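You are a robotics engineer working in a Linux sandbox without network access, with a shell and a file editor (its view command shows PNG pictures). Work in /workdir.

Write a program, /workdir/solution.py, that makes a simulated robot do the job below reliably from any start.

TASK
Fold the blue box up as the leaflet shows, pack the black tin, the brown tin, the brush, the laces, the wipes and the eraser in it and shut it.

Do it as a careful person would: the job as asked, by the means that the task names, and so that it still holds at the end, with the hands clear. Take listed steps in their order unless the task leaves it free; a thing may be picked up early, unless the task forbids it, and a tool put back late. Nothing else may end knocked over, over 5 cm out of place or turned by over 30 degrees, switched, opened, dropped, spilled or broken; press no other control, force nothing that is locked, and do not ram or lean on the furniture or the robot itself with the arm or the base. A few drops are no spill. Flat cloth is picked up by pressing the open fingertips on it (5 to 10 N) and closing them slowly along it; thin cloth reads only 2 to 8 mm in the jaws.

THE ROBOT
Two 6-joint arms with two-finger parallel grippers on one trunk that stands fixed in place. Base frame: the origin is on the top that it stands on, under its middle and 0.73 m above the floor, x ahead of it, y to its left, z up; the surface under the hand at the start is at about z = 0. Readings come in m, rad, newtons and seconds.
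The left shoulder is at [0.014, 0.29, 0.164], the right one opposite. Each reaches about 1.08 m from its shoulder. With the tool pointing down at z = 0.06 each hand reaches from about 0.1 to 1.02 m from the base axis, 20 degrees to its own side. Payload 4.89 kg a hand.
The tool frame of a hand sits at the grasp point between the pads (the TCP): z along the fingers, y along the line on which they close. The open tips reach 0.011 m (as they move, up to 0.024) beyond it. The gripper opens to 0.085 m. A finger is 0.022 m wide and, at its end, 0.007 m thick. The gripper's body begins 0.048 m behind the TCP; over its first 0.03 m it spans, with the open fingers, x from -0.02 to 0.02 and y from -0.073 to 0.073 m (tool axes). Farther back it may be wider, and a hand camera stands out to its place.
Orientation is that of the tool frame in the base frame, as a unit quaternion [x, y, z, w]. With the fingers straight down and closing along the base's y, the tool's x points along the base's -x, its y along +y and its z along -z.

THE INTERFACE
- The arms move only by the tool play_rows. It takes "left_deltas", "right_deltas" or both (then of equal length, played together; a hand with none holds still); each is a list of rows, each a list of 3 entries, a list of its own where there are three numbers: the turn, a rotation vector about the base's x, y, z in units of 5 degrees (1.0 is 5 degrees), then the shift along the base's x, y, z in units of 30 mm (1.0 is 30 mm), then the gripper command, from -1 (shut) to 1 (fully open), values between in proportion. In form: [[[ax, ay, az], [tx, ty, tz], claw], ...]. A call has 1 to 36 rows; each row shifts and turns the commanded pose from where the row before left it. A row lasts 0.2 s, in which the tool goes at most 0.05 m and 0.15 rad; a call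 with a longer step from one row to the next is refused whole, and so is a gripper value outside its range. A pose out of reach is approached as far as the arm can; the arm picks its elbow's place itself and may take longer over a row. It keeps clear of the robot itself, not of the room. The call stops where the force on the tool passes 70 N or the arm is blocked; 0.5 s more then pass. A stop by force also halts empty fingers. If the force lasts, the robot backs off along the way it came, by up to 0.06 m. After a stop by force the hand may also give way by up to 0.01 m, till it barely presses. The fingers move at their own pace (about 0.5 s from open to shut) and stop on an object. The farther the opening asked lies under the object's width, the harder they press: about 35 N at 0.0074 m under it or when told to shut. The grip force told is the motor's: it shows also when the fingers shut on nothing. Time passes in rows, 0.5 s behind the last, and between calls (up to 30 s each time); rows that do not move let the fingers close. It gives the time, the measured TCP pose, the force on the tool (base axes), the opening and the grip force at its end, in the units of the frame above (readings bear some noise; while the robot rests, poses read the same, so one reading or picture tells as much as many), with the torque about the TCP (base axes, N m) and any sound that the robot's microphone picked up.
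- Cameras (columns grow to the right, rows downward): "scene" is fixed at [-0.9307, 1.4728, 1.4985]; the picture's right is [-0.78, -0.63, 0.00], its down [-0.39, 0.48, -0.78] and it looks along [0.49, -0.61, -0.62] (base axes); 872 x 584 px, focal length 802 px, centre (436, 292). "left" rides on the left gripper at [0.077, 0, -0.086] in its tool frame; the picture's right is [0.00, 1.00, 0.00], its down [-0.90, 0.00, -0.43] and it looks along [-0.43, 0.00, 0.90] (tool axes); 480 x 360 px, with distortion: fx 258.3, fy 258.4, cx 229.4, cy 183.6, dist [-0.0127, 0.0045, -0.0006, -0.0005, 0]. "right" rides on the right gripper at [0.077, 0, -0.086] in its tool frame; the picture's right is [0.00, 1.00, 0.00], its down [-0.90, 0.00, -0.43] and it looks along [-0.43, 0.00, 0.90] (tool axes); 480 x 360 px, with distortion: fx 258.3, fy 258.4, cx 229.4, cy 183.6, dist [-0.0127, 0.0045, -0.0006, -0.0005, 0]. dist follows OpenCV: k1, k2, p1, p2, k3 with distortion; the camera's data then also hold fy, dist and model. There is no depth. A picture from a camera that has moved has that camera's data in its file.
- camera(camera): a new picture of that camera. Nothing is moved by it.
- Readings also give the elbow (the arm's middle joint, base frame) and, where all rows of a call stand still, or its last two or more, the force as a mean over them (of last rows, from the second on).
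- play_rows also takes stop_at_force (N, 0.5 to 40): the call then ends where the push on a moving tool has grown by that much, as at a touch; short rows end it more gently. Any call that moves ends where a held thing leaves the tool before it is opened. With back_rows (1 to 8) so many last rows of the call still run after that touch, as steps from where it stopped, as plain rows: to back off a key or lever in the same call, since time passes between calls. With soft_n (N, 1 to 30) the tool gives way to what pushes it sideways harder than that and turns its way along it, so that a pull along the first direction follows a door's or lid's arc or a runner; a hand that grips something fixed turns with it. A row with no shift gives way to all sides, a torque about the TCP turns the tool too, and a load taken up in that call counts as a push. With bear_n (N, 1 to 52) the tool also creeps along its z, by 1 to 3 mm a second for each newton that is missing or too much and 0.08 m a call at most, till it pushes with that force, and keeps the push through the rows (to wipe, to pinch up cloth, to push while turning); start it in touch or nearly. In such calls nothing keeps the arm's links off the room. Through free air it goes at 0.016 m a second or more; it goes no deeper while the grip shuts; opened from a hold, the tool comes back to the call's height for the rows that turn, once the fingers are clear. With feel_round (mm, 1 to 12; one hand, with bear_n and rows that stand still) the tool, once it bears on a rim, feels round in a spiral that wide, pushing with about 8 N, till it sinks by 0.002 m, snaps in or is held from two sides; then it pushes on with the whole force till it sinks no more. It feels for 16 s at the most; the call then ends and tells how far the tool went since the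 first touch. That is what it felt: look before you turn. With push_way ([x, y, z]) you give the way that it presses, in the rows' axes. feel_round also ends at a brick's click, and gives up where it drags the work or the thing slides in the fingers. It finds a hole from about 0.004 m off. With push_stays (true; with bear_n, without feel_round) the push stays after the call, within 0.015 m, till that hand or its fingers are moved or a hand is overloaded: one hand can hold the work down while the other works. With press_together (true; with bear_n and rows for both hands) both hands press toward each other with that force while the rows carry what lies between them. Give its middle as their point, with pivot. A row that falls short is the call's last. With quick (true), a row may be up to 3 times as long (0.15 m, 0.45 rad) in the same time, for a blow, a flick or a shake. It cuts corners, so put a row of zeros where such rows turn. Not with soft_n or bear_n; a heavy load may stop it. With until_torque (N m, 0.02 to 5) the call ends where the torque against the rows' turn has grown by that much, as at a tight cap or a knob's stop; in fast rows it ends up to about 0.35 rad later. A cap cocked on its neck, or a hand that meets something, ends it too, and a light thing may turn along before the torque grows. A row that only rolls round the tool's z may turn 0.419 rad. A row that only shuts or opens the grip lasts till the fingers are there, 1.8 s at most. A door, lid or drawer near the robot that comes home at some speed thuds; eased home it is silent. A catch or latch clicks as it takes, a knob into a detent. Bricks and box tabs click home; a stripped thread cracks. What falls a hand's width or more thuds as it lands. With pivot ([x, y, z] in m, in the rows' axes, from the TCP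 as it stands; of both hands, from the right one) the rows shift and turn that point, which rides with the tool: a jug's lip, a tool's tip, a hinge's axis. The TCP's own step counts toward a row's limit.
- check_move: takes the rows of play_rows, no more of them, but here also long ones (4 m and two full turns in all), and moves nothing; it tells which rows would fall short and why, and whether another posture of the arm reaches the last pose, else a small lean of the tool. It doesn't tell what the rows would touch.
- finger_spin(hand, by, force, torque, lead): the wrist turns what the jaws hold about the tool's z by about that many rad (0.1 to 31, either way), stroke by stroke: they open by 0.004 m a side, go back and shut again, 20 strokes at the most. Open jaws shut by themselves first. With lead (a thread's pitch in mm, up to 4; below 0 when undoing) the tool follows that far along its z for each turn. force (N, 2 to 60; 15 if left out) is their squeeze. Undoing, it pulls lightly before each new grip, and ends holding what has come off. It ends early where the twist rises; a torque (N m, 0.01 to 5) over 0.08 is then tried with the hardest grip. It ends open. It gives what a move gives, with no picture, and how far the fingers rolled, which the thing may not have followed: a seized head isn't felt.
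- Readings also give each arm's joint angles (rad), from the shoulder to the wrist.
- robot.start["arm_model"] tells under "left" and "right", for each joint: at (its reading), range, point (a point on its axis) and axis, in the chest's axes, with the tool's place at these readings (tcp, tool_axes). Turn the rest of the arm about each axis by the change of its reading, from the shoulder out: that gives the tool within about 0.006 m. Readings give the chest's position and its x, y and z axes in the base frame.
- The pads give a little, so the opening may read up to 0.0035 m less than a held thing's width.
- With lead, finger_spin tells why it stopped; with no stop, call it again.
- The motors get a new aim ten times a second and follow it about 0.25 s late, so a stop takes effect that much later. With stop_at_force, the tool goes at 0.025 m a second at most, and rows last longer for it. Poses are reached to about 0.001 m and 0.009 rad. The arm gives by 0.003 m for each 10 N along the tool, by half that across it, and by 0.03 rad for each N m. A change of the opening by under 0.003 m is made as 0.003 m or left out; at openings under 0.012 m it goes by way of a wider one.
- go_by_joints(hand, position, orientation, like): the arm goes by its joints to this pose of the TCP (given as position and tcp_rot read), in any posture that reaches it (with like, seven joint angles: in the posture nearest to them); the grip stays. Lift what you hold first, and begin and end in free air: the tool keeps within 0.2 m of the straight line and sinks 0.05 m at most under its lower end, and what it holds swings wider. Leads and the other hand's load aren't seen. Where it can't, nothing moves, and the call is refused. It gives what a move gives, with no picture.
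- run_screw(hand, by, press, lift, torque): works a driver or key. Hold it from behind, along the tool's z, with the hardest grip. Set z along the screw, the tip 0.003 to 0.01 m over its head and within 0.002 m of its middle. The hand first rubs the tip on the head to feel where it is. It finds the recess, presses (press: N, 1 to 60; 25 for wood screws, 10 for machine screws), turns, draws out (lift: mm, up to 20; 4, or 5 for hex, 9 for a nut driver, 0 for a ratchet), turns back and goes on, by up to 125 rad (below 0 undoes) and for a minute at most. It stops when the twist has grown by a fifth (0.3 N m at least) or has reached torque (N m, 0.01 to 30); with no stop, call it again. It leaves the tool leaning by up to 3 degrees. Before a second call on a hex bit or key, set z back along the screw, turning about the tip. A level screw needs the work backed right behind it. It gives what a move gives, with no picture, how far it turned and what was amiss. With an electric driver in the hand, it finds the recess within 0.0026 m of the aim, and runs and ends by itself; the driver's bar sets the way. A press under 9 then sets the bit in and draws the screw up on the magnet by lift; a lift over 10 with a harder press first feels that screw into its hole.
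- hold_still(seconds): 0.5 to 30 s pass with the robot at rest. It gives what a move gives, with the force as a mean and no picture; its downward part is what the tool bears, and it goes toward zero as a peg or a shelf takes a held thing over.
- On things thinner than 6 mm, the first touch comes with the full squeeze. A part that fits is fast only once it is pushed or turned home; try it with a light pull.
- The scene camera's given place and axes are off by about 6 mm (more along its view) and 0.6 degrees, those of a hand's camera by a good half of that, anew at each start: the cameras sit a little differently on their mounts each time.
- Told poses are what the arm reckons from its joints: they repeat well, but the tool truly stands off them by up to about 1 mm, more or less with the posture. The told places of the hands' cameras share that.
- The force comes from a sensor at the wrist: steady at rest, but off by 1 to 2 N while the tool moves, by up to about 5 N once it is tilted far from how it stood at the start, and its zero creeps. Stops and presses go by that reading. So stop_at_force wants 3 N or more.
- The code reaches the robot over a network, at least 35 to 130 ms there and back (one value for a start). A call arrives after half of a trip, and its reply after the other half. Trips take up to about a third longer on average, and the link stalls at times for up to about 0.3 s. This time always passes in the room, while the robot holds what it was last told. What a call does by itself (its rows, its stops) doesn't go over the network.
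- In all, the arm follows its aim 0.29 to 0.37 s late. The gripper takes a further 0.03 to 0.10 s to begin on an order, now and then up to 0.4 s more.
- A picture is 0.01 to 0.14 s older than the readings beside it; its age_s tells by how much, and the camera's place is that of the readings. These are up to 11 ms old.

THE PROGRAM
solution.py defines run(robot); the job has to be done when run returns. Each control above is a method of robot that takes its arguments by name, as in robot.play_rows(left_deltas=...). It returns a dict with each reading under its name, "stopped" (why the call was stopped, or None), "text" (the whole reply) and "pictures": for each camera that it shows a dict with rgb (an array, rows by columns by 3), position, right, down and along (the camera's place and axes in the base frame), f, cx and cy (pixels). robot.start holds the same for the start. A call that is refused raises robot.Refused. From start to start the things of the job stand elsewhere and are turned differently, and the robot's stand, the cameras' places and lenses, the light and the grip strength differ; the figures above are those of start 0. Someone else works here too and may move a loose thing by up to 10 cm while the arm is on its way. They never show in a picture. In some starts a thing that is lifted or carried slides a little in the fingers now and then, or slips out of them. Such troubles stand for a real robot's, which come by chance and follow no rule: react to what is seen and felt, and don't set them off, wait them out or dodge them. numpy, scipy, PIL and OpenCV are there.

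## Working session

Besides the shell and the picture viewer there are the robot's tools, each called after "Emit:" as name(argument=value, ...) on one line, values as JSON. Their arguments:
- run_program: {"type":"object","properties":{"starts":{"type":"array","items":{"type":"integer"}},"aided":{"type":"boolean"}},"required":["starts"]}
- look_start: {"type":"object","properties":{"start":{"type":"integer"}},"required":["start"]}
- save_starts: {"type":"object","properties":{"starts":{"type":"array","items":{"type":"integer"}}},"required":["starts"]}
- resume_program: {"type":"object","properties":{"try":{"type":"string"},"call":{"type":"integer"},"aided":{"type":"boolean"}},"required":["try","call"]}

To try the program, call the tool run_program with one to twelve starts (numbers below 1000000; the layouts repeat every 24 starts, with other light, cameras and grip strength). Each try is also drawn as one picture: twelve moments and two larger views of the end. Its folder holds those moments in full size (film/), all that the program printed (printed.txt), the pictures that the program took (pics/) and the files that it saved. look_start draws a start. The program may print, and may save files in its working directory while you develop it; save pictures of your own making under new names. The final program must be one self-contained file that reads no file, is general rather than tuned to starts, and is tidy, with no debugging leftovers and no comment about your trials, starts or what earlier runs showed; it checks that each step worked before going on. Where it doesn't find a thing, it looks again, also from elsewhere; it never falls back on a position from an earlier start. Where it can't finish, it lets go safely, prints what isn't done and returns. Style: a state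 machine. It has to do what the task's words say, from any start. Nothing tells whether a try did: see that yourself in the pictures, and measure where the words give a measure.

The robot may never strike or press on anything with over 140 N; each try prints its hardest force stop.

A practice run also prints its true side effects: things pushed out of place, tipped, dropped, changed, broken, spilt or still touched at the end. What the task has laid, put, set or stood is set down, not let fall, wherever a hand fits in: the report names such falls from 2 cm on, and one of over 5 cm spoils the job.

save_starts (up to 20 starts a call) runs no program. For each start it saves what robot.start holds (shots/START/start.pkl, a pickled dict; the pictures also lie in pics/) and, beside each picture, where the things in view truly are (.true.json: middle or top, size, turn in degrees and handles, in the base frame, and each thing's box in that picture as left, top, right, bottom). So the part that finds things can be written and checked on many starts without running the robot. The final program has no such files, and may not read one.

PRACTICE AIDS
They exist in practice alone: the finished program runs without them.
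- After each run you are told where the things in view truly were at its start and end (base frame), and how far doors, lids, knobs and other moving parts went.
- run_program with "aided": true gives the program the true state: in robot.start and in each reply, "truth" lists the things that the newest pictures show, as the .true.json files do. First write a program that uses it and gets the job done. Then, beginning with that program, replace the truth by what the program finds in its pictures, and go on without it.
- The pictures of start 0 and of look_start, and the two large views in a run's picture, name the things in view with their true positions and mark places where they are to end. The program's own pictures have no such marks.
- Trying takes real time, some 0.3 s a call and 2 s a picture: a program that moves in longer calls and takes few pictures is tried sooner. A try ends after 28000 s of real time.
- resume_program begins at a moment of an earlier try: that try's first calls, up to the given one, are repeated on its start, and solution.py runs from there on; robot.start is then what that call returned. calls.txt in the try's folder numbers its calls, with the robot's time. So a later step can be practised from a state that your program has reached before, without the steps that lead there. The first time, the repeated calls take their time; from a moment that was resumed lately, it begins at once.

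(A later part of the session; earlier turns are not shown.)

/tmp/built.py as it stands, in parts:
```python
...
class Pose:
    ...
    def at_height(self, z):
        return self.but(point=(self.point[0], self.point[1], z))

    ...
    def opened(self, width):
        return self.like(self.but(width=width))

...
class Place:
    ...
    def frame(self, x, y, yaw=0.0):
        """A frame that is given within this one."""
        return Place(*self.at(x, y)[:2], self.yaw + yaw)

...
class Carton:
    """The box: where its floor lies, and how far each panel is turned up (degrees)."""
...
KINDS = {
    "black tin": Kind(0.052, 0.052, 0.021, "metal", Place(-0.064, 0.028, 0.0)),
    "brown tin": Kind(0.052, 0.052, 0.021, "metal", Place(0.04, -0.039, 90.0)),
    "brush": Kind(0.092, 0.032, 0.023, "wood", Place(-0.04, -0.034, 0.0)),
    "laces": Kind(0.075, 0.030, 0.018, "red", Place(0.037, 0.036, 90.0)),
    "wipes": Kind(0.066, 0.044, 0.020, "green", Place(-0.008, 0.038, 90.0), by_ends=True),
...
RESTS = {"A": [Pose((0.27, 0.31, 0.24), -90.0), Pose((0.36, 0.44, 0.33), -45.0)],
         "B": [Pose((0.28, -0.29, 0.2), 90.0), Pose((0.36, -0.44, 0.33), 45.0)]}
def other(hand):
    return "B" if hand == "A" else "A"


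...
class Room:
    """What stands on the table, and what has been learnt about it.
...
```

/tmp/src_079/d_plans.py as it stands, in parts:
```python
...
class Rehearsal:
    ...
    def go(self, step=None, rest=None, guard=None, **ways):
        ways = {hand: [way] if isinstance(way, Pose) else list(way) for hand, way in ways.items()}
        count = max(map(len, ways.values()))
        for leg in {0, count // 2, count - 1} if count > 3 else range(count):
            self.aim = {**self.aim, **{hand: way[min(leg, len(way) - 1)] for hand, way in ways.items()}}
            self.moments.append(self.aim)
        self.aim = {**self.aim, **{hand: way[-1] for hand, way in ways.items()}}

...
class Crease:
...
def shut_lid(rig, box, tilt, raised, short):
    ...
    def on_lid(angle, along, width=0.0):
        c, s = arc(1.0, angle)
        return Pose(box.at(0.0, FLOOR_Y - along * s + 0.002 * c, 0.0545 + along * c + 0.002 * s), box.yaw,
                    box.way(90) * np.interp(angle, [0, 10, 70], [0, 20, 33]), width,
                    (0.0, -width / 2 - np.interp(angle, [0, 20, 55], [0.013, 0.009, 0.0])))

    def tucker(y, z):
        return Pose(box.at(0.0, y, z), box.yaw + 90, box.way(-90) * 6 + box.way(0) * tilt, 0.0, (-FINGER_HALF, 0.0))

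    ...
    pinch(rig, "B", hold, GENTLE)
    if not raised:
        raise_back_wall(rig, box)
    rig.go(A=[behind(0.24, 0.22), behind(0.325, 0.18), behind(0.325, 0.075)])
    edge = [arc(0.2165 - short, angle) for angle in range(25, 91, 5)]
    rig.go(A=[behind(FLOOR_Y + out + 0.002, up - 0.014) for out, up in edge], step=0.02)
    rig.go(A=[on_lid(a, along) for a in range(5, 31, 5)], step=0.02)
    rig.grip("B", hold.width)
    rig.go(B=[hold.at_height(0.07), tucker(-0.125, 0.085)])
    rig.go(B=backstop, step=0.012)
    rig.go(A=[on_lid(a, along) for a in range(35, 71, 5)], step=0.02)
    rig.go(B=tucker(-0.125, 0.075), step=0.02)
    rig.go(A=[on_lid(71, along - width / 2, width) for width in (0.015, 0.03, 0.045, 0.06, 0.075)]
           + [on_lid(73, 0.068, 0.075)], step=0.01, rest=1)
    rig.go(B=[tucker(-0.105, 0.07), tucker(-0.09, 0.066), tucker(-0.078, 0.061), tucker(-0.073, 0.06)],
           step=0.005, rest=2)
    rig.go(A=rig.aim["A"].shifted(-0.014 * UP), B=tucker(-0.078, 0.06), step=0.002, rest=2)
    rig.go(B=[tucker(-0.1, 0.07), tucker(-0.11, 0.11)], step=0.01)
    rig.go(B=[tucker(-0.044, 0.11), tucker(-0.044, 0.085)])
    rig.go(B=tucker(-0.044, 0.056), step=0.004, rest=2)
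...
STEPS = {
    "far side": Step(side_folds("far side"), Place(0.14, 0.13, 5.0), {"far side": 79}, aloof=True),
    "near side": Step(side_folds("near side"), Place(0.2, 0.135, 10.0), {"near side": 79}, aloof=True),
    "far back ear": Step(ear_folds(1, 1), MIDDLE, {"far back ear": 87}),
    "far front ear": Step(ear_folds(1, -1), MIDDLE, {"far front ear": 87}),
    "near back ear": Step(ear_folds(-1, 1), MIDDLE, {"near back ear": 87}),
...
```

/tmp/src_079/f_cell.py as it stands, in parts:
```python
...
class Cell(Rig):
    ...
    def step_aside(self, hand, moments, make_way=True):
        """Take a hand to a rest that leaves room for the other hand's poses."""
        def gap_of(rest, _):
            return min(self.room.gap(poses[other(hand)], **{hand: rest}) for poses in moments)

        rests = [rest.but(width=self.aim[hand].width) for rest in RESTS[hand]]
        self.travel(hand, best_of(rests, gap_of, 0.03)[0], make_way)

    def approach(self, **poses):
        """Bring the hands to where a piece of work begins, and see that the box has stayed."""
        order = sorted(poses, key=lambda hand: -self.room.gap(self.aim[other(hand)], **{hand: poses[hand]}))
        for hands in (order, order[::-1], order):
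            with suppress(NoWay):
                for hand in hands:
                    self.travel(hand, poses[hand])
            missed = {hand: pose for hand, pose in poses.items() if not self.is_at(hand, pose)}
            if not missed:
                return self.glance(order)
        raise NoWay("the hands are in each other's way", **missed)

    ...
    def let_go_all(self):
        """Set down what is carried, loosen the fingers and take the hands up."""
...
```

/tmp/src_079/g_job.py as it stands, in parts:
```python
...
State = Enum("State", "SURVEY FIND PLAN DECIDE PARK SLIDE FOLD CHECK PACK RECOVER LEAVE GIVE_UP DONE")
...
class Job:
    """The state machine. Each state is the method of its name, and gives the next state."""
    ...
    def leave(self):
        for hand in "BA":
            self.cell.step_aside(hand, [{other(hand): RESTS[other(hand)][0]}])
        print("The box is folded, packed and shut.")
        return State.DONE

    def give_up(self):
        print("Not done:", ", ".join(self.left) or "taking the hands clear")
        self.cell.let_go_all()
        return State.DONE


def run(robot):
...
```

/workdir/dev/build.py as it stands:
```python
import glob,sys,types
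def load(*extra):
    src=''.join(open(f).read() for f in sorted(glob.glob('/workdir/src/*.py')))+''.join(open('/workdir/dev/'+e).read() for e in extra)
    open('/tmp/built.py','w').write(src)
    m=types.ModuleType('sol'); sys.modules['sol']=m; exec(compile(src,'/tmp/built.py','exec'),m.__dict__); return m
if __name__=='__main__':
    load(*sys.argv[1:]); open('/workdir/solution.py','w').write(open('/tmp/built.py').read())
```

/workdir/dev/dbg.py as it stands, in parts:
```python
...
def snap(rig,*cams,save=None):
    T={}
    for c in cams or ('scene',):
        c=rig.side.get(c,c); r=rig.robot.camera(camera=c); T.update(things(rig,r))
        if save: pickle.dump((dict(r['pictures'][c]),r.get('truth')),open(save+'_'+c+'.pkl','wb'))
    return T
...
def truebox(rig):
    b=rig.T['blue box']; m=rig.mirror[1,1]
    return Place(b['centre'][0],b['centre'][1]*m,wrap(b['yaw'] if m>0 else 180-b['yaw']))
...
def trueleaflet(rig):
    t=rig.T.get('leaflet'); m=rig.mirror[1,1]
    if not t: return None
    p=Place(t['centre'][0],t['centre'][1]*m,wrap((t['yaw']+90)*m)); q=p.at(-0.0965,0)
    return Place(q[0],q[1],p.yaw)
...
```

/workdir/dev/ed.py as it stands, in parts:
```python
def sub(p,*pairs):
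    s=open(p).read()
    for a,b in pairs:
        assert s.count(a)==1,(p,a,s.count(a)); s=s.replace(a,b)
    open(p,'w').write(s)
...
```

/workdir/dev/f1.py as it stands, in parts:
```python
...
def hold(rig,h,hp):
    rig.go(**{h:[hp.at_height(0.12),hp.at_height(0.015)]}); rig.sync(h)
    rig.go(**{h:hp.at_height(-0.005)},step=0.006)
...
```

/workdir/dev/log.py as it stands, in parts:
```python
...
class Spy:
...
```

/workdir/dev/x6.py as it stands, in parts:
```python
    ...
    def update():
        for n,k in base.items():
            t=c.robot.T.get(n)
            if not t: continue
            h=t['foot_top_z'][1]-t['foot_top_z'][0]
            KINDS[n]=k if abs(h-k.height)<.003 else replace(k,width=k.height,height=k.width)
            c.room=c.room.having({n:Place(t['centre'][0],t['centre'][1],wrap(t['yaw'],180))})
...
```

Emit:
resume_program(try="079_start102", call=839, aided=true)

```text
start 102: the program ran to its end; ended at 1686 s after 3 calls; force stops 0; side effects: kit box front is still touched; kit box lid is still touched; kit box flap is still touched; picture: runs/084_start102/film.png
truly, at the start (base frame, m): blue box middle [0.156, 0.175, 0.002], turned -1.0 degrees; black tin middle [0.035, -0.136, 0.011], turned -90.0 degrees; blue box inside top [0.156, 0.177, 0.003], turned -1.0 degrees; brown tin middle [0.24, -0.32, 0.011], turned -28.0 degrees; brush middle [0.126, -0.299, 0.012], turned -20.0 degrees; wipes middle [0.175, -0.162, 0.01], turned -161.0 degrees; eraser middle [0.269, -0.21, 0.009], turned 75.0 degrees; leaflet middle [0.434, 0.273, 0.133], turned -85.0 degrees; leaflet middle [0.644, -0.88, 0.133], turned -90.0 degrees; blue box right back ear middle [0.291, 0.284, 0.002], turned to 0.0 degrees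 (shut 90.0, open 0.0)
truly, at the end (base frame, m): blue box middle [0.252, -0.124, 0.003], turned 0.0 degrees; brush middle [0.21, -0.172, 0.015], turned -168.0 degrees; blue box front wall middle [0.252, -0.211, 0.028], turned to 90.5 degrees (shut 90.0, open 0.0); blue box wall top middle [0.252, -0.208, 0.055], turned to 84.7 degrees (shut 90.0, open 0.0); blue box inner wall middle [0.252, -0.204, 0.029], turned to 94.5 degrees (shut 90.0, open 0.0); blue box lid flap middle [0.252, -0.123, 0.188], turned to 59.5 degrees (shut 90.0, open 0.0); blue box lid middle [0.252, -0.057, 0.12], turned to 61.7 degrees (shut 90.0, open 0.0); blue box right lid wing middle [0.353, -0.076, 0.112], turned to 93.7 degrees (shut 90.0, open 0.0); blue box left lid wing middle [0.151, -0.076, 0.112], turned to 93.9 degrees (shut 90.0, open 0.0); blue box left side middle [0.146, -0.125, 0.03], turned to 91.3 degrees (shut 90.0, open 0.0); blue box back wall middle [0.252, -0.025, 0.029], turned to 60.0 degrees (shut 90.0, open 0.0); blue box left back ear middle [0.174, -0.05, 0.031], turned to 106.2 degrees (shut 90.0, open 0.0); leaflet middle [0.447, 0.278, 0.133], turned -82.0 degrees; finished boot middle [0.637, -0.46, 0.045], turned -82.0 degrees
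truly, parts that move: blue box right back ear turns from 90 (shut) to 0 (open) degrees: 0 at the start, 0 to 90.4 on the way, 89.2 at the end; blue box lid flap turns from 90 (shut) to 0 (open) degrees: 79.4 at the start, 43.6 to 83.8 on the way, 59.5 at the end; blue box wall top turns from 90 (shut) to 0 (open) degrees: 90.4 at the start, 84.7 to 90.4 on the way, 84.7 at the end; blue box inner wall turns from 90 (shut) to 0 (open) degrees: 90.1 at the start, 90.1 to 94.5 on the way, 94.5 at the end; blue box front wall turns from 90 (shut) to 0 (open) degrees: 89.9 at the start, 89.5 to 90.5 on the way, 90.5 at the end; blue box lid turns from 90 (shut) to 0 (open) degrees: 68.2 at the start, 5.9 to 68.3 on the way, 61.7 at the end; blue box right side turns from 90 (shut) to 0 (open) degrees: 89.5 at the start, 89.5 to 90.6 on the way, 90.5 at the end; blue box left front ear turns from 90 (shut) to 0 (open) degrees: 89.6 at the start, 89.6 to 90 on the way, 90 at the end
t: 1685.5
left_position: [0.2586, -0.0888, 0.21]
left_tcp_rot: [0.024, 0.977, -0.212, -0.002]
left_contact_force: [0.5, 5.8, 4.7]
left_ft_torque: [-0.01, 0.02, 0.12]
left_grip_width: 0.0
left_grip_force: 23.8
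left_joint angles: [0.813, -0.007, 0.0, 2.082, 2.384, 1.272, 0.812]
left_elbow: [0.0531, 0.4171, 0.5889]
right_position: [0.2663, -0.2365, 0.0414]
right_tcp_rot: [-0.638, 0.673, 0.353, 0.124]
right_contact_force: [-3.2, -13.2, 6.0]
right_ft_torque: [0.12, -0.22, -0.16]
right_grip_width: 0.0
right_grip_force: 26.3
right_joint angles: [-0.394, -0.194, 0.0, 2.669, 1.861, 1.077, -2.072]
right_elbow: [-0.0132, -0.3821, 0.5809]
right joints allow a turn about the tool's z of: [5.061, -0.873]
chest position: [0.0, -0.0001, 0.1642]
chest axes: [[1.0, 0.0, 0.0001], [0.0, 1.0, -0.0001], [-0.0001, 0.0001, 1.0]]
stops so far: 1, the hardest at 78 N
A [ 0.2583 -0.0987  0.1882] -2.8 [ 0.8 24.5  0. ] 0.0 [0.5 5.8 4.7] [ 0.813 -0.007  0.     2.082  2.384  1.272  0.812]
B [ 0.2595 -0.2214  0.0242] 86.9 [ 18.  -40.1   0. ] 0.0 [ -3.2 -13.2   6. ] [-0.394 -0.194  0.     2.669  1.861  1.077 -2.072]
box [0.252, -0.124, 0.003] 0.0 1 BW:60 FW:90.5 IW:94.5 LBE:106 LFE:90 LW:93.9 LS:91.3 LID:61.7 FLAP:59.5 RW:93.7 RS:90.5 WT:84.7
```

```bash
cd /workdir && ls runs/084_start102/pics runs/083_start102/pics | tail -20
```

```text
runs/083_start102/pics:
839_scene.json
839_scene.png
840_left.json
840_left.png
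841_right.json
841_right.png

runs/084_start102/pics:
904_scene.json
904_scene.png
905_left.json
905_left.png
906_right.json
906_right.png
```

```bash
cd /workdir
ls runs | grep 078; for r in runs/078_start*; do echo $r; awk '/fold lid/{f=1} f' $r/trace.txt | grep "shut_lid" | cut -c1-150 | sed -n '2,9p' | sed 's/shut_lid//' | grep -o "^ *[0-9]* *[0-9]* \|F([^)]*)" | tr '\n' ' ' ; echo; done; awk '/fold lid/{f=1} f' $(ls -d runs/078_start* | head -1)/trace.txt | cut -c1-200
```

```text
078_start25
078_start26
078_start27
078_start28
078_start29
078_start31
078_start32
078_start34
078_start35
078_start36
078_start42
078_start45
runs/078_start25
   607  16  F(1 1 1)    608  8  F(1 1 2)    609  3  F(-0 1 -1)    610  14  F(0 2 -1)    611  6  F(1 2 0)    612  8  F(1 -0 4)    613  5  F(0 0 -1)    614  16  F(1 -2 7) 
runs/078_start26
   747  16  F(-1 2 -0)    748  8  F(-2 3 -2)    749  3  F(-0 -2 -0)    750  14  F(0 -1 -0)    751  6  F(-0 -1 2)    752  8  F(-2 2 -1)    753  5  F(-0 -1 0)    754  16  F(-3 0 3) 
runs/078_start27
   675  16  F(-1 1 0)    676  8  F(0 2 0)    677  3  F(0 0 0)    678  14  F(0 0 0)    679  6  F(1 2 0)    680  8  F(-0 0 2)    681  5  F(0 0 1)    682  16  F(-1 -1 5) 
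runs/078_start28
   721  16  F(1 2 0)    722  8  F(0 1 0)    723  3  F(0 0 -1)    724  14  F(-0 0 -0)    725  6  F(-1 1 -1)    726  8  F(1 -1 1)    727  5  F(0 0 -1)    728  16  F(-1 -1 5) 
runs/078_start29
   691  16  F(0 1 -0)    692  8  F(1 2 0)    693  3  F(0 -2 1)    694  14  F(0 -0 0)    695  6  F(-1 -1 -0)    696  8  F(-0 1 2)    697  5  F(0 -0 1)    698  16  F(-1 -0 6) 
runs/078_start31
   663  16  F(-0 1 -0)    664  8  F(0 1 -0)    665  3  F(-1 -1 0)    666  14  F(-1 -1 0)    667  6  F(-1 -1 2)    668  8  F(-1 -0 0)    669  5  F(-1 -1 -0)    670  16  F(-1 -1 4) 
runs/078_start32
   796  16  F(0 2 0)    797  8  F(-0 4 0)    798  3  F(0 0 -0)    799  14  F(0 1 -0)    800  6  F(2 0 -2)    801  8  F(0 3 2)    802  5  F(0 0 -0)    803  16  F(0 2 5) 
runs/078_start34
   697  16  F(0 0 1)    698  8  F(-0 2 0)    699  3  F(-1 0 0)    700  14  F(-1 0 0)    701  6  F(0 -1 2)    702  8  F(-1 1 1)    703  5  F(-1 -0 0)    704  16  F(-2 -2 5) 
runs/078_start35
   645  16  F(-0 0 -0)    646  8  F(0 1 1)    647  3  F(-0 1 0)    648  14  F(0 1 0)    649  6  F(-0 -0 1)    650  8  F(-0 -0 2)    651  5  F(-0 0 0)    652  16  F(1 -2 6) 
runs/078_start36
   674  16  F(-0 1 -1)    675  8  F(0 2 -0)    676  3  F(0 0 0)    677  14  F(0 0 -0)    678  6  F(0 -0 -1)    679  8  F(-0 0 2)    680  5  F(0 0 -0)    681  16  F(-0 -0 5) 
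runs/078_start42
   629  16  F(0 0 -0)    630  8  F(1 -0 0)    631  3  F(0 0 1)    632  14  F(1 -0 0)    633  6  F(2 -3 -1)    634  8  F(1 -1 2)    635  5  F(0 -0 0)    636  16  F(2 -3 6) 
runs/078_start45
   710  16  F(-1 -0 0)    711  8  F(-0 1 -1)    712  3  F(-0 -1 1)    713  14  F(-0 -0 1)    714  6  F(-3 -3 1)    715  8  F(1 -1 1)    716  5  F(-1 -1 1)    717  16  F(-0 -2 4) 
[583 t1092] fold lid
   585 travel 26 B(257 -174 100.0 y-1 l0 w30) d(1.4 0.6 -0.4) F(-0 1 -1) w30.5 
   587 travel 18 A(220 24 100.0 y-1 l6 w0) d(-0.1 -0.0 -0.2) F(0 0 1) w0.0 
    glance apart 1.1
   590 pinch 1 B(257 -174 75.0 y-1 l0 w30) d(0.2 -0.5 -0.1) F(0 1 -1) w30.5 
   591 pinch 3 B(257 -174 35.0 y-1 l0 w30) d(-0.5 0.5 0.2) F(-0 1 -1) w30.5 
   592 pinch 3 B(257 -174 34.6 y-1 l0 w7) d(-0.4 0.6 0.1) F(0 1 -1) w9.7 IW:91 
   593 raise_bac 4 A(286 23 35.0 y-1 l0 w0) d(-0.2 0.2 0.5) F(1 -0 1) w0.0 
   594 raise_bac 15 A(285 8 80.0 y-1 l0 w0) d(-0.2 -0.0 0.1) F(-0 0 -0) w0.0 
   595 raise_bac 6 A(154 25 35.0 y-1 l0 w0) d(-0.2 -0.0 0.3) F(2 0 1) w0.0 
   596 raise_bac 15 A(153 10 80.0 y-1 l0 w0) d(0.0 0.5 -0.3) F(1 0 0) w0.0 
   597 raise_bac 8 A(221 213 150.0 y-1 l0 w70) d(-0.5 -0.5 -0.2) F(1 2 0) w70.5 
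   598 pinch 3 A(221 213 66.5 y-1 l0 w70) d(-0.5 0.6 0.5) F(1 1 0) w70.5 
   599 pinch 3 A(221 213 26.5 y-1 l0 w70) d(0.2 -0.2 -0.2) F(1 1 1) w70.5 
   600 pinch 3 A(221 213 18.9 y-1 l0 w0) d(-0.0 -0.4 0.3) F(0 2 1) w2.7 FLAP:90 
   601 raise_bac 16 A(220 36 230.7 y-1 l40 w0) d(0.1 -0.4 -0.3) F(-1 3 -3) w2.7 LID:11 FLAP:50 box 218 -89 4 
   602 raise_bac  LID:10 
   603 raise_bac 6 A(221 133 174.4 y-1 l40 w0) d(0.8 -0.5 -0.5) F(-0 -0 -2) w2.7 LID:4 FLAP:81 box 218 -89 2 
   604 raise_bac 3 A(221 128 180.3 y-1 l40 w70) d(0.5 -0.2 -0.4) F(-1 1 -2) w70.5 LID:-1 FLAP:59 
   605 raise_bac 1 A(220 103 210.9 y-1 l40 w70) d(0.2 -0.8 -0.2) F(-1 2 -1) w70.5 
   606 shut_lid 12 A(222 234 75.0 y-1 l6 w0) d(0.5 -0.5 0.1) F(1 -0 1) w0.0 
   607 shut_lid 16 A(219 -2 202.5 y-1 l6 w0) d(0.2 -0.4 -0.7) F(1 1 1) w0.0 WT:88 LID:9 
   608 shut_lid 8 A(218 -77 183.7 y-1 l24 w0) d(0.2 0.0 -0.4) F(1 1 2) w0.0 LID:29 
   609 shut_lid 3 B(257 -174 35.0 y-1 l0 w30) d(-0.6 0.3 0.1) F(-0 1 -1) w30.0 WT:87 
   610 shut_lid 14 B(217 -216 85.0 y89 l8 w0) d(0.3 1.2 0.2) F(0 2 -1) w0.0 
   611 shut_lid 6 B(227 -181 30.0 y89 l44 w0) d(0.3 0.6 0.1) F(1 2 0) w0.0 
   612 shut_lid 8 A(218 -143 107.0 y-1 l33 w0) d(-0.0 -0.2 0.0) F(1 -0 4) w0.0 IW:92 LID:70 box 218 -91 2 
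   613 shut_lid 5 B(217 -216 75.0 y89 l8 w0) d(0.0 0.2 0.4) F(0 0 -1) w0.0 
   614 shut_lid 16 A(219 -69 76.3 y-1 l33 w75) d(0.7 0.6 0.4) F(1 -2 7) w77.5 BW:86 LID:78 RBE:89 FLAP:54 
   615 shut_lid 16 A*(219 -69 76.3 y-1 l33 w75) d(0.6 0.9 1.1) F(2 2 8) w77.5 B(218 -164 60.0 y89 l8 w0) d(-0.7 -0.3 -0.3) F(-0 -2 -0) w0.0 FLAP:98 
   616 shut_lid 9 A(219 -69 62.3 y-1 l33 w75) d(1.1 0.5 3.7) F(-0 -2 15) w77.2 B(218 -169 60.0 y89 l8 w0) d(-0.8 0.5 -0.3) F(-0 1 -1) w0.0 LID:87 FLAP:91 
   617 shut_lid 8 A*(219 -69 62.3 y-1 l33 w75) d(1.2 0.6 3.4) F(0 -2 14) w77.2 B(217 -201 110.0 y89 l8 w0) d(-1.4 0.0 0.0) F(0 1 -0) w0.0 BW:87 
   618 shut_lid 3 A*(219 -69 62.3 y-1 l33 w75) d(1.2 0.5 3.2) F(1 2 15) w77.2 B(218 -135 85.0 y89 l8 w0) d(-1.1 0.4 -0.6) F(-0 1 -1) w0.0 
   619 shut_lid 10 A*(219 -69 62.3 y-1 l33 w75) d(1.2 0.1 1.8) F(1 -0 12) w76.7 B(218 -135 56.0 y89 l8 w0) d(-0.6 0.4 0.6) F(-0 1 0) w0.0 LID:93 FLAP:87 
   620 shut_lid  A*(219 -69 62.3 y-1 l33 w75) d(1.1 0.1 1.7) F(1 0 12) w76.7 
   621 shut_lid 2 A(219 -25 129.4 y-1 l33 w75) d(-0.0 0.2 -1.0) F(1 -1 2) w75.6 B(218 -135 130.0 y89 l8 w0) d(-1.0 0.1 0.1) F(-0 1 -1) w0.0 
   623 travel 8 B(280 -290 200.0 y90 l0 w0) d(-0.7 0.6 -0.4) F(-0 1 -1) w0.0 LW:93 RW:92 
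   625 travel 22 A(219 -22 208.4 y-91 l10 w0) d(1.3 -0.8 -0.3) F(0 0 -0) w0.0 
   628 travel 12 A(270 310 240.0 y-90 l0 w0) d(-0.3 0.3 -0.2) F(0 -0 1) w0.0 
   630 travel 9 B(219 -70 208.4 y89 l10 w0) d(0.0 0.2 0.1) F(-1 1 -1) w0.0 
    look 218,-90,-0.4 err(-0.2 -0.3 -0.4) | -180.0 0 BW:87.7 FW:89.5 IW:92.7 LBE:89.5 LFE:89.6 LW:93.3 LS:89.6 LID:93.1 FLAP:86.7 RBE:89.5 RFE:89.6 RW:92.3 RS:89.4 WT:86.5
    angle lid 110.0
[631 t1200] leave lid
   633 travel 9 B(280 -290 200.0 y90 l0 w0) d(0.4 -0.3 0.2) F(-0 1 -1) w0.0 
The box is folded, packed and shut.
```

```bash
cd /workdir && cat dev/sim.py | head -120; cat dev/ed.py
```

```text
"""offline dry run of the whole job on a kinematic stand-in (vision replaced by expectation)"""
import sys,time; sys.path.insert(0,'/workdir/dev')
import build,data,fake,numpy as np
S=build.load('dbg.py')
def dry(s,verbose=False):
    r=data.R(data.survey(s)[1]); rob=fake.Fake(None); job=S.Job(rob); c=job.cell
    def measured(h): return c.aim[h] if getattr(c,'on',0) else S.Rig.measured(c,h)
    c.measured=measured; c.on=1
    c.picture=lambda *a,**k:None; c.glance=lambda *a:None
    req=c.require
    c.require=lambda cond,why,*a: req(cond,why) if any(k in why for k in('free way','room','no way')) else None
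    def survey():
        c.go(**{h:c.aim[h].at_height(.38) for h in 'AB'}); c.go(A=S.sighting('A',(.22,.2),0,.52,22),B=S.sighting('B',(.22,-.2),0,.52,22))
        c.room=S.Room(carton=S.Carton(S.truebox(r)))
        for v in S.SURVEY: c.look(*v)
        c.room=S.Room(S.trueleaflet(r),c.room.carton,S.trueitems(r))
        if verbose: c.see_box([c.room.carton],height=.4)
    c.survey=survey
    tr=c.travel
    def travel(hand,goal,make_way=True):
        st=c.aim[hand].like(goal); o=c.aim[S.other(hand)]
        try: return tr(hand,goal,make_way)
        except S.Trouble:
            P=lambda p:'(%.3f %.3f %.3f y%.0f l%.0f w%.3f)'%(*p.point,p.yaw,np.linalg.norm(p.lean),p.width)
            still={S.other(hand):o}; keep=c.aim; c.aim={hand:st,**still}
            res=[(c.room.least_gap(c.steps({hand:w},.025,12.),-1,o),w) for w in S.routes(hand,st,goal)]; g,w=max(res,key=lambda r:r[0])
            print('   ',hand,P(st),P(goal),'other',P(o),'load',bool(c.room.load),'ends %.4f %.4f best %.4f'%(c.room.gap(o,**{hand:st}),c.room.gap(**{hand:goal}),g),S.why(c.room,[{**m,**still} for m in c.steps({hand:w},.025,12.)]))
            c.aim=keep; raise
    c.travel=travel
    S.fit_carton=lambda v,e,*a,**k:(e,1.0); S.locate_carton=lambda v,sh:sh[0].place; S.mismatch=lambda v,c:0
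    c.find_near=lambda v,n,p:p; S.panel_angle=lambda v,k,n:k.angle(n); c.holds=lambda:c.room.load is not None
    job.recover=lambda:S.State.DONE
    P=[]; pf=c.perform
    def perform(w,g):
        P.append('%s%s%.0f'%(w.func.__name__[:1] if w.func.__name__!='drag_box' else 'D',w.keywords.get('hand',''),g*1e3)); return pf(w,g)
    c.perform=perform
    t=time.time(); job.run(); print(s,' '.join(P),dict(job.shifts) and sum(job.shifts.values()),'left',job.left[:1],'calls',rob.calls,'rows',rob.n,'%.0fs'%(time.time()-t),flush=True)
for s in eval(sys.argv[1]): dry(s,True)
def sub(p,*pairs):
    s=open(p).read()
    for a,b in pairs:
        assert s.count(a)==1,(p,a,s.count(a)); s=s.replace(a,b)
    open(p,'w').write(s)
def between(p,a,b):
    s=open(p).read(); i=s.index(a); return s[i:s.index(b,i)]
```

```bash
cd /workdir && python - <<'EOF'
import sys; sys.path.insert(0,'dev')
from ed import sub
sub('src/d_plans.py',
('''    rig.go(B=[hold.at_height(0.07), tucker(-0.125, 0.085)])
    rig.go(B=backstop, step=0.012)
    rig.go(A=[on_lid(a, along) for a in range(35, 71, 5)], step=0.02)
''','''    rig.go(B=hold.at_height(0.07), rest=1)
    rig.go(B=tucker(-0.125, 0.085))
    rig.go(B=backstop, step=0.012, guard=20)
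    rig.go(A=[on_lid(a, along) for a in range(35, 71, 5)], step=0.02, guard=30)
'''))
sub('src/f_cell.py',
('''    def approach(self, **poses):
''','''    def withdraw(self):
        for hand in "BA":
            self.step_aside(hand, [{other(hand): RESTS[other(hand)][0]}])

    def approach(self, **poses):
'''))
sub('src/g_job.py',
('''        for hand in "BA":
            self.cell.step_aside(hand, [{other(hand): RESTS[other(hand)][0]}])
''','''        self.cell.withdraw()
'''),
('''        self.cell.let_go_all()
        return State.DONE
''','''        self.cell.let_go_all()
        self.cell.withdraw()
        return State.DONE
'''))
EOF
cat > dev/lidonly.py <<'EOF'

def run(robot):
    """lid step from the true state"""
    global JOB
    JOB=Job(Spy(robot)); c=JOB.cell; snap(c,'scene','A','B'); c.T=c.robot.T
    angles={}
    for n,s in STEPS.items():
        if n!='lid': angles.update(s.angles)
    angles.update(LID_STATE)
    c.room=Room(trueleaflet(c),Carton(truebox(c),angles),{n:truebox(c).frame(*astuple(k.slot)) for n,k in KINDS.items()})
    c.aim={h:p.opened(w) for (h,p),w in zip(c.aim.items(),(0.0,0.03))}
    JOB.left=['lid']; JOB.far=0.45; Job.survey=lambda self: State.PLAN
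    try: JOB.run()
    finally: open('trace.txt','w').write('\n'.join(TRACE))
LID_STATE={}
EOF
python dev/build.py dbg.py log.py lidonly.py
```

```text
(no output)
```

Emit:
resume_program(try="079_start102", call=687, aided=true)

```text
start 102: the program ran to its end; ended at 1452 s after 50 calls; force stops 0; side effects: none; picture: runs/085_start102/film.png
truly, at the start (base frame, m): blue box middle [0.156, 0.175, 0.002], turned -1.0 degrees; black tin middle [0.035, -0.136, 0.011], turned -90.0 degrees; blue box inside top [0.156, 0.177, 0.003], turned -1.0 degrees; brown tin middle [0.24, -0.32, 0.011], turned -28.0 degrees; brush middle [0.126, -0.299, 0.012], turned -20.0 degrees; wipes middle [0.175, -0.162, 0.01], turned -161.0 degrees; eraser middle [0.269, -0.21, 0.009], turned 75.0 degrees; leaflet middle [0.434, 0.273, 0.133], turned -85.0 degrees; leaflet middle [0.644, -0.88, 0.133], turned -90.0 degrees; blue box right back ear middle [0.291, 0.284, 0.002], turned to 0.0 degrees (shut 90.0, open 0.0)
truly, at the end (base frame, m): blue box wall top middle [0.218, -0.178, 0.055], turned to 88.0 degrees (shut 90.0, open 0.0); blue box front wall middle [0.218, -0.181, 0.028], turned to 89.5 degrees (shut 90.0, open 0.0); blue box inner wall middle [0.218, -0.174, 0.029], turned to 91.6 degrees (shut 90.0, open 0.0); blue box lid flap middle [0.218, -0.17, 0.03], turned to 86.2 degrees (shut 90.0, open 0.0); leaflet middle [0.434, 0.273, 0.133], turned -85.0 degrees; blue box lid middle [0.218, -0.087, 0.053], turned to 93.2 degrees (shut 90.0, open 0.0); blue box right lid wing middle [0.319, -0.09, 0.033], turned to 92.7 degrees (shut 90.0, open 0.0); blue box right side middle [0.324, -0.094, 0.028], turned to 89.8 degrees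 (shut 90.0, open 0.0); blue box left lid wing middle [0.117, -0.091, 0.033], turned to 92.8 degrees (shut 90.0, open 0.0); blue box left side middle [0.111, -0.095, 0.028], turned to 89.4 degrees (shut 90.0, open 0.0); blue box back wall middle [0.217, -0.007, 0.028], turned to 87.7 degrees (shut 90.0, open 0.0); finished boot middle [0.637, -0.46, 0.045], turned -82.0 degrees
truly, parts that move: blue box right back ear turns from 90 (shut) to 0 (open) degrees: 0 at the start, 0 to 150.5 on the way, 89.5 at the end; blue box inner wall turns from 90 (shut) to 0 (open) degrees: -0 at the start, -0 to 127.2 on the way, 91.6 at the end; blue box wall top turns from 90 (shut) to 0 (open) degrees: -0 at the start, -2.5 to 95 on the way, 88 at the end; blue box front wall turns from 90 (shut) to 0 (open) degrees: -0 at the start, -0.1 to 90.6 on the way, 89.5 at the end; blue box left side turns from 90 (shut) to 0 (open) degrees: 0 at the start, 0 to 135.8 on the way, 89.4 at the end; blue box left front ear turns from 90 (shut) to 0 (open) degrees: -0 at the start, -2.6 to 147.7 on the way, 89.6 at the end; blue box back wall turns from 90 (shut) to 0 (open) degrees: -0 at the start, -1.6 to 90.5 on the way, 87.7 at the end; blue box left back ear turns from 90 (shut) to 0 (open) degrees: 0 at the start, -2.6 to 152 on the way, 89.5 at the end
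The box is folded, packed and shut.
```

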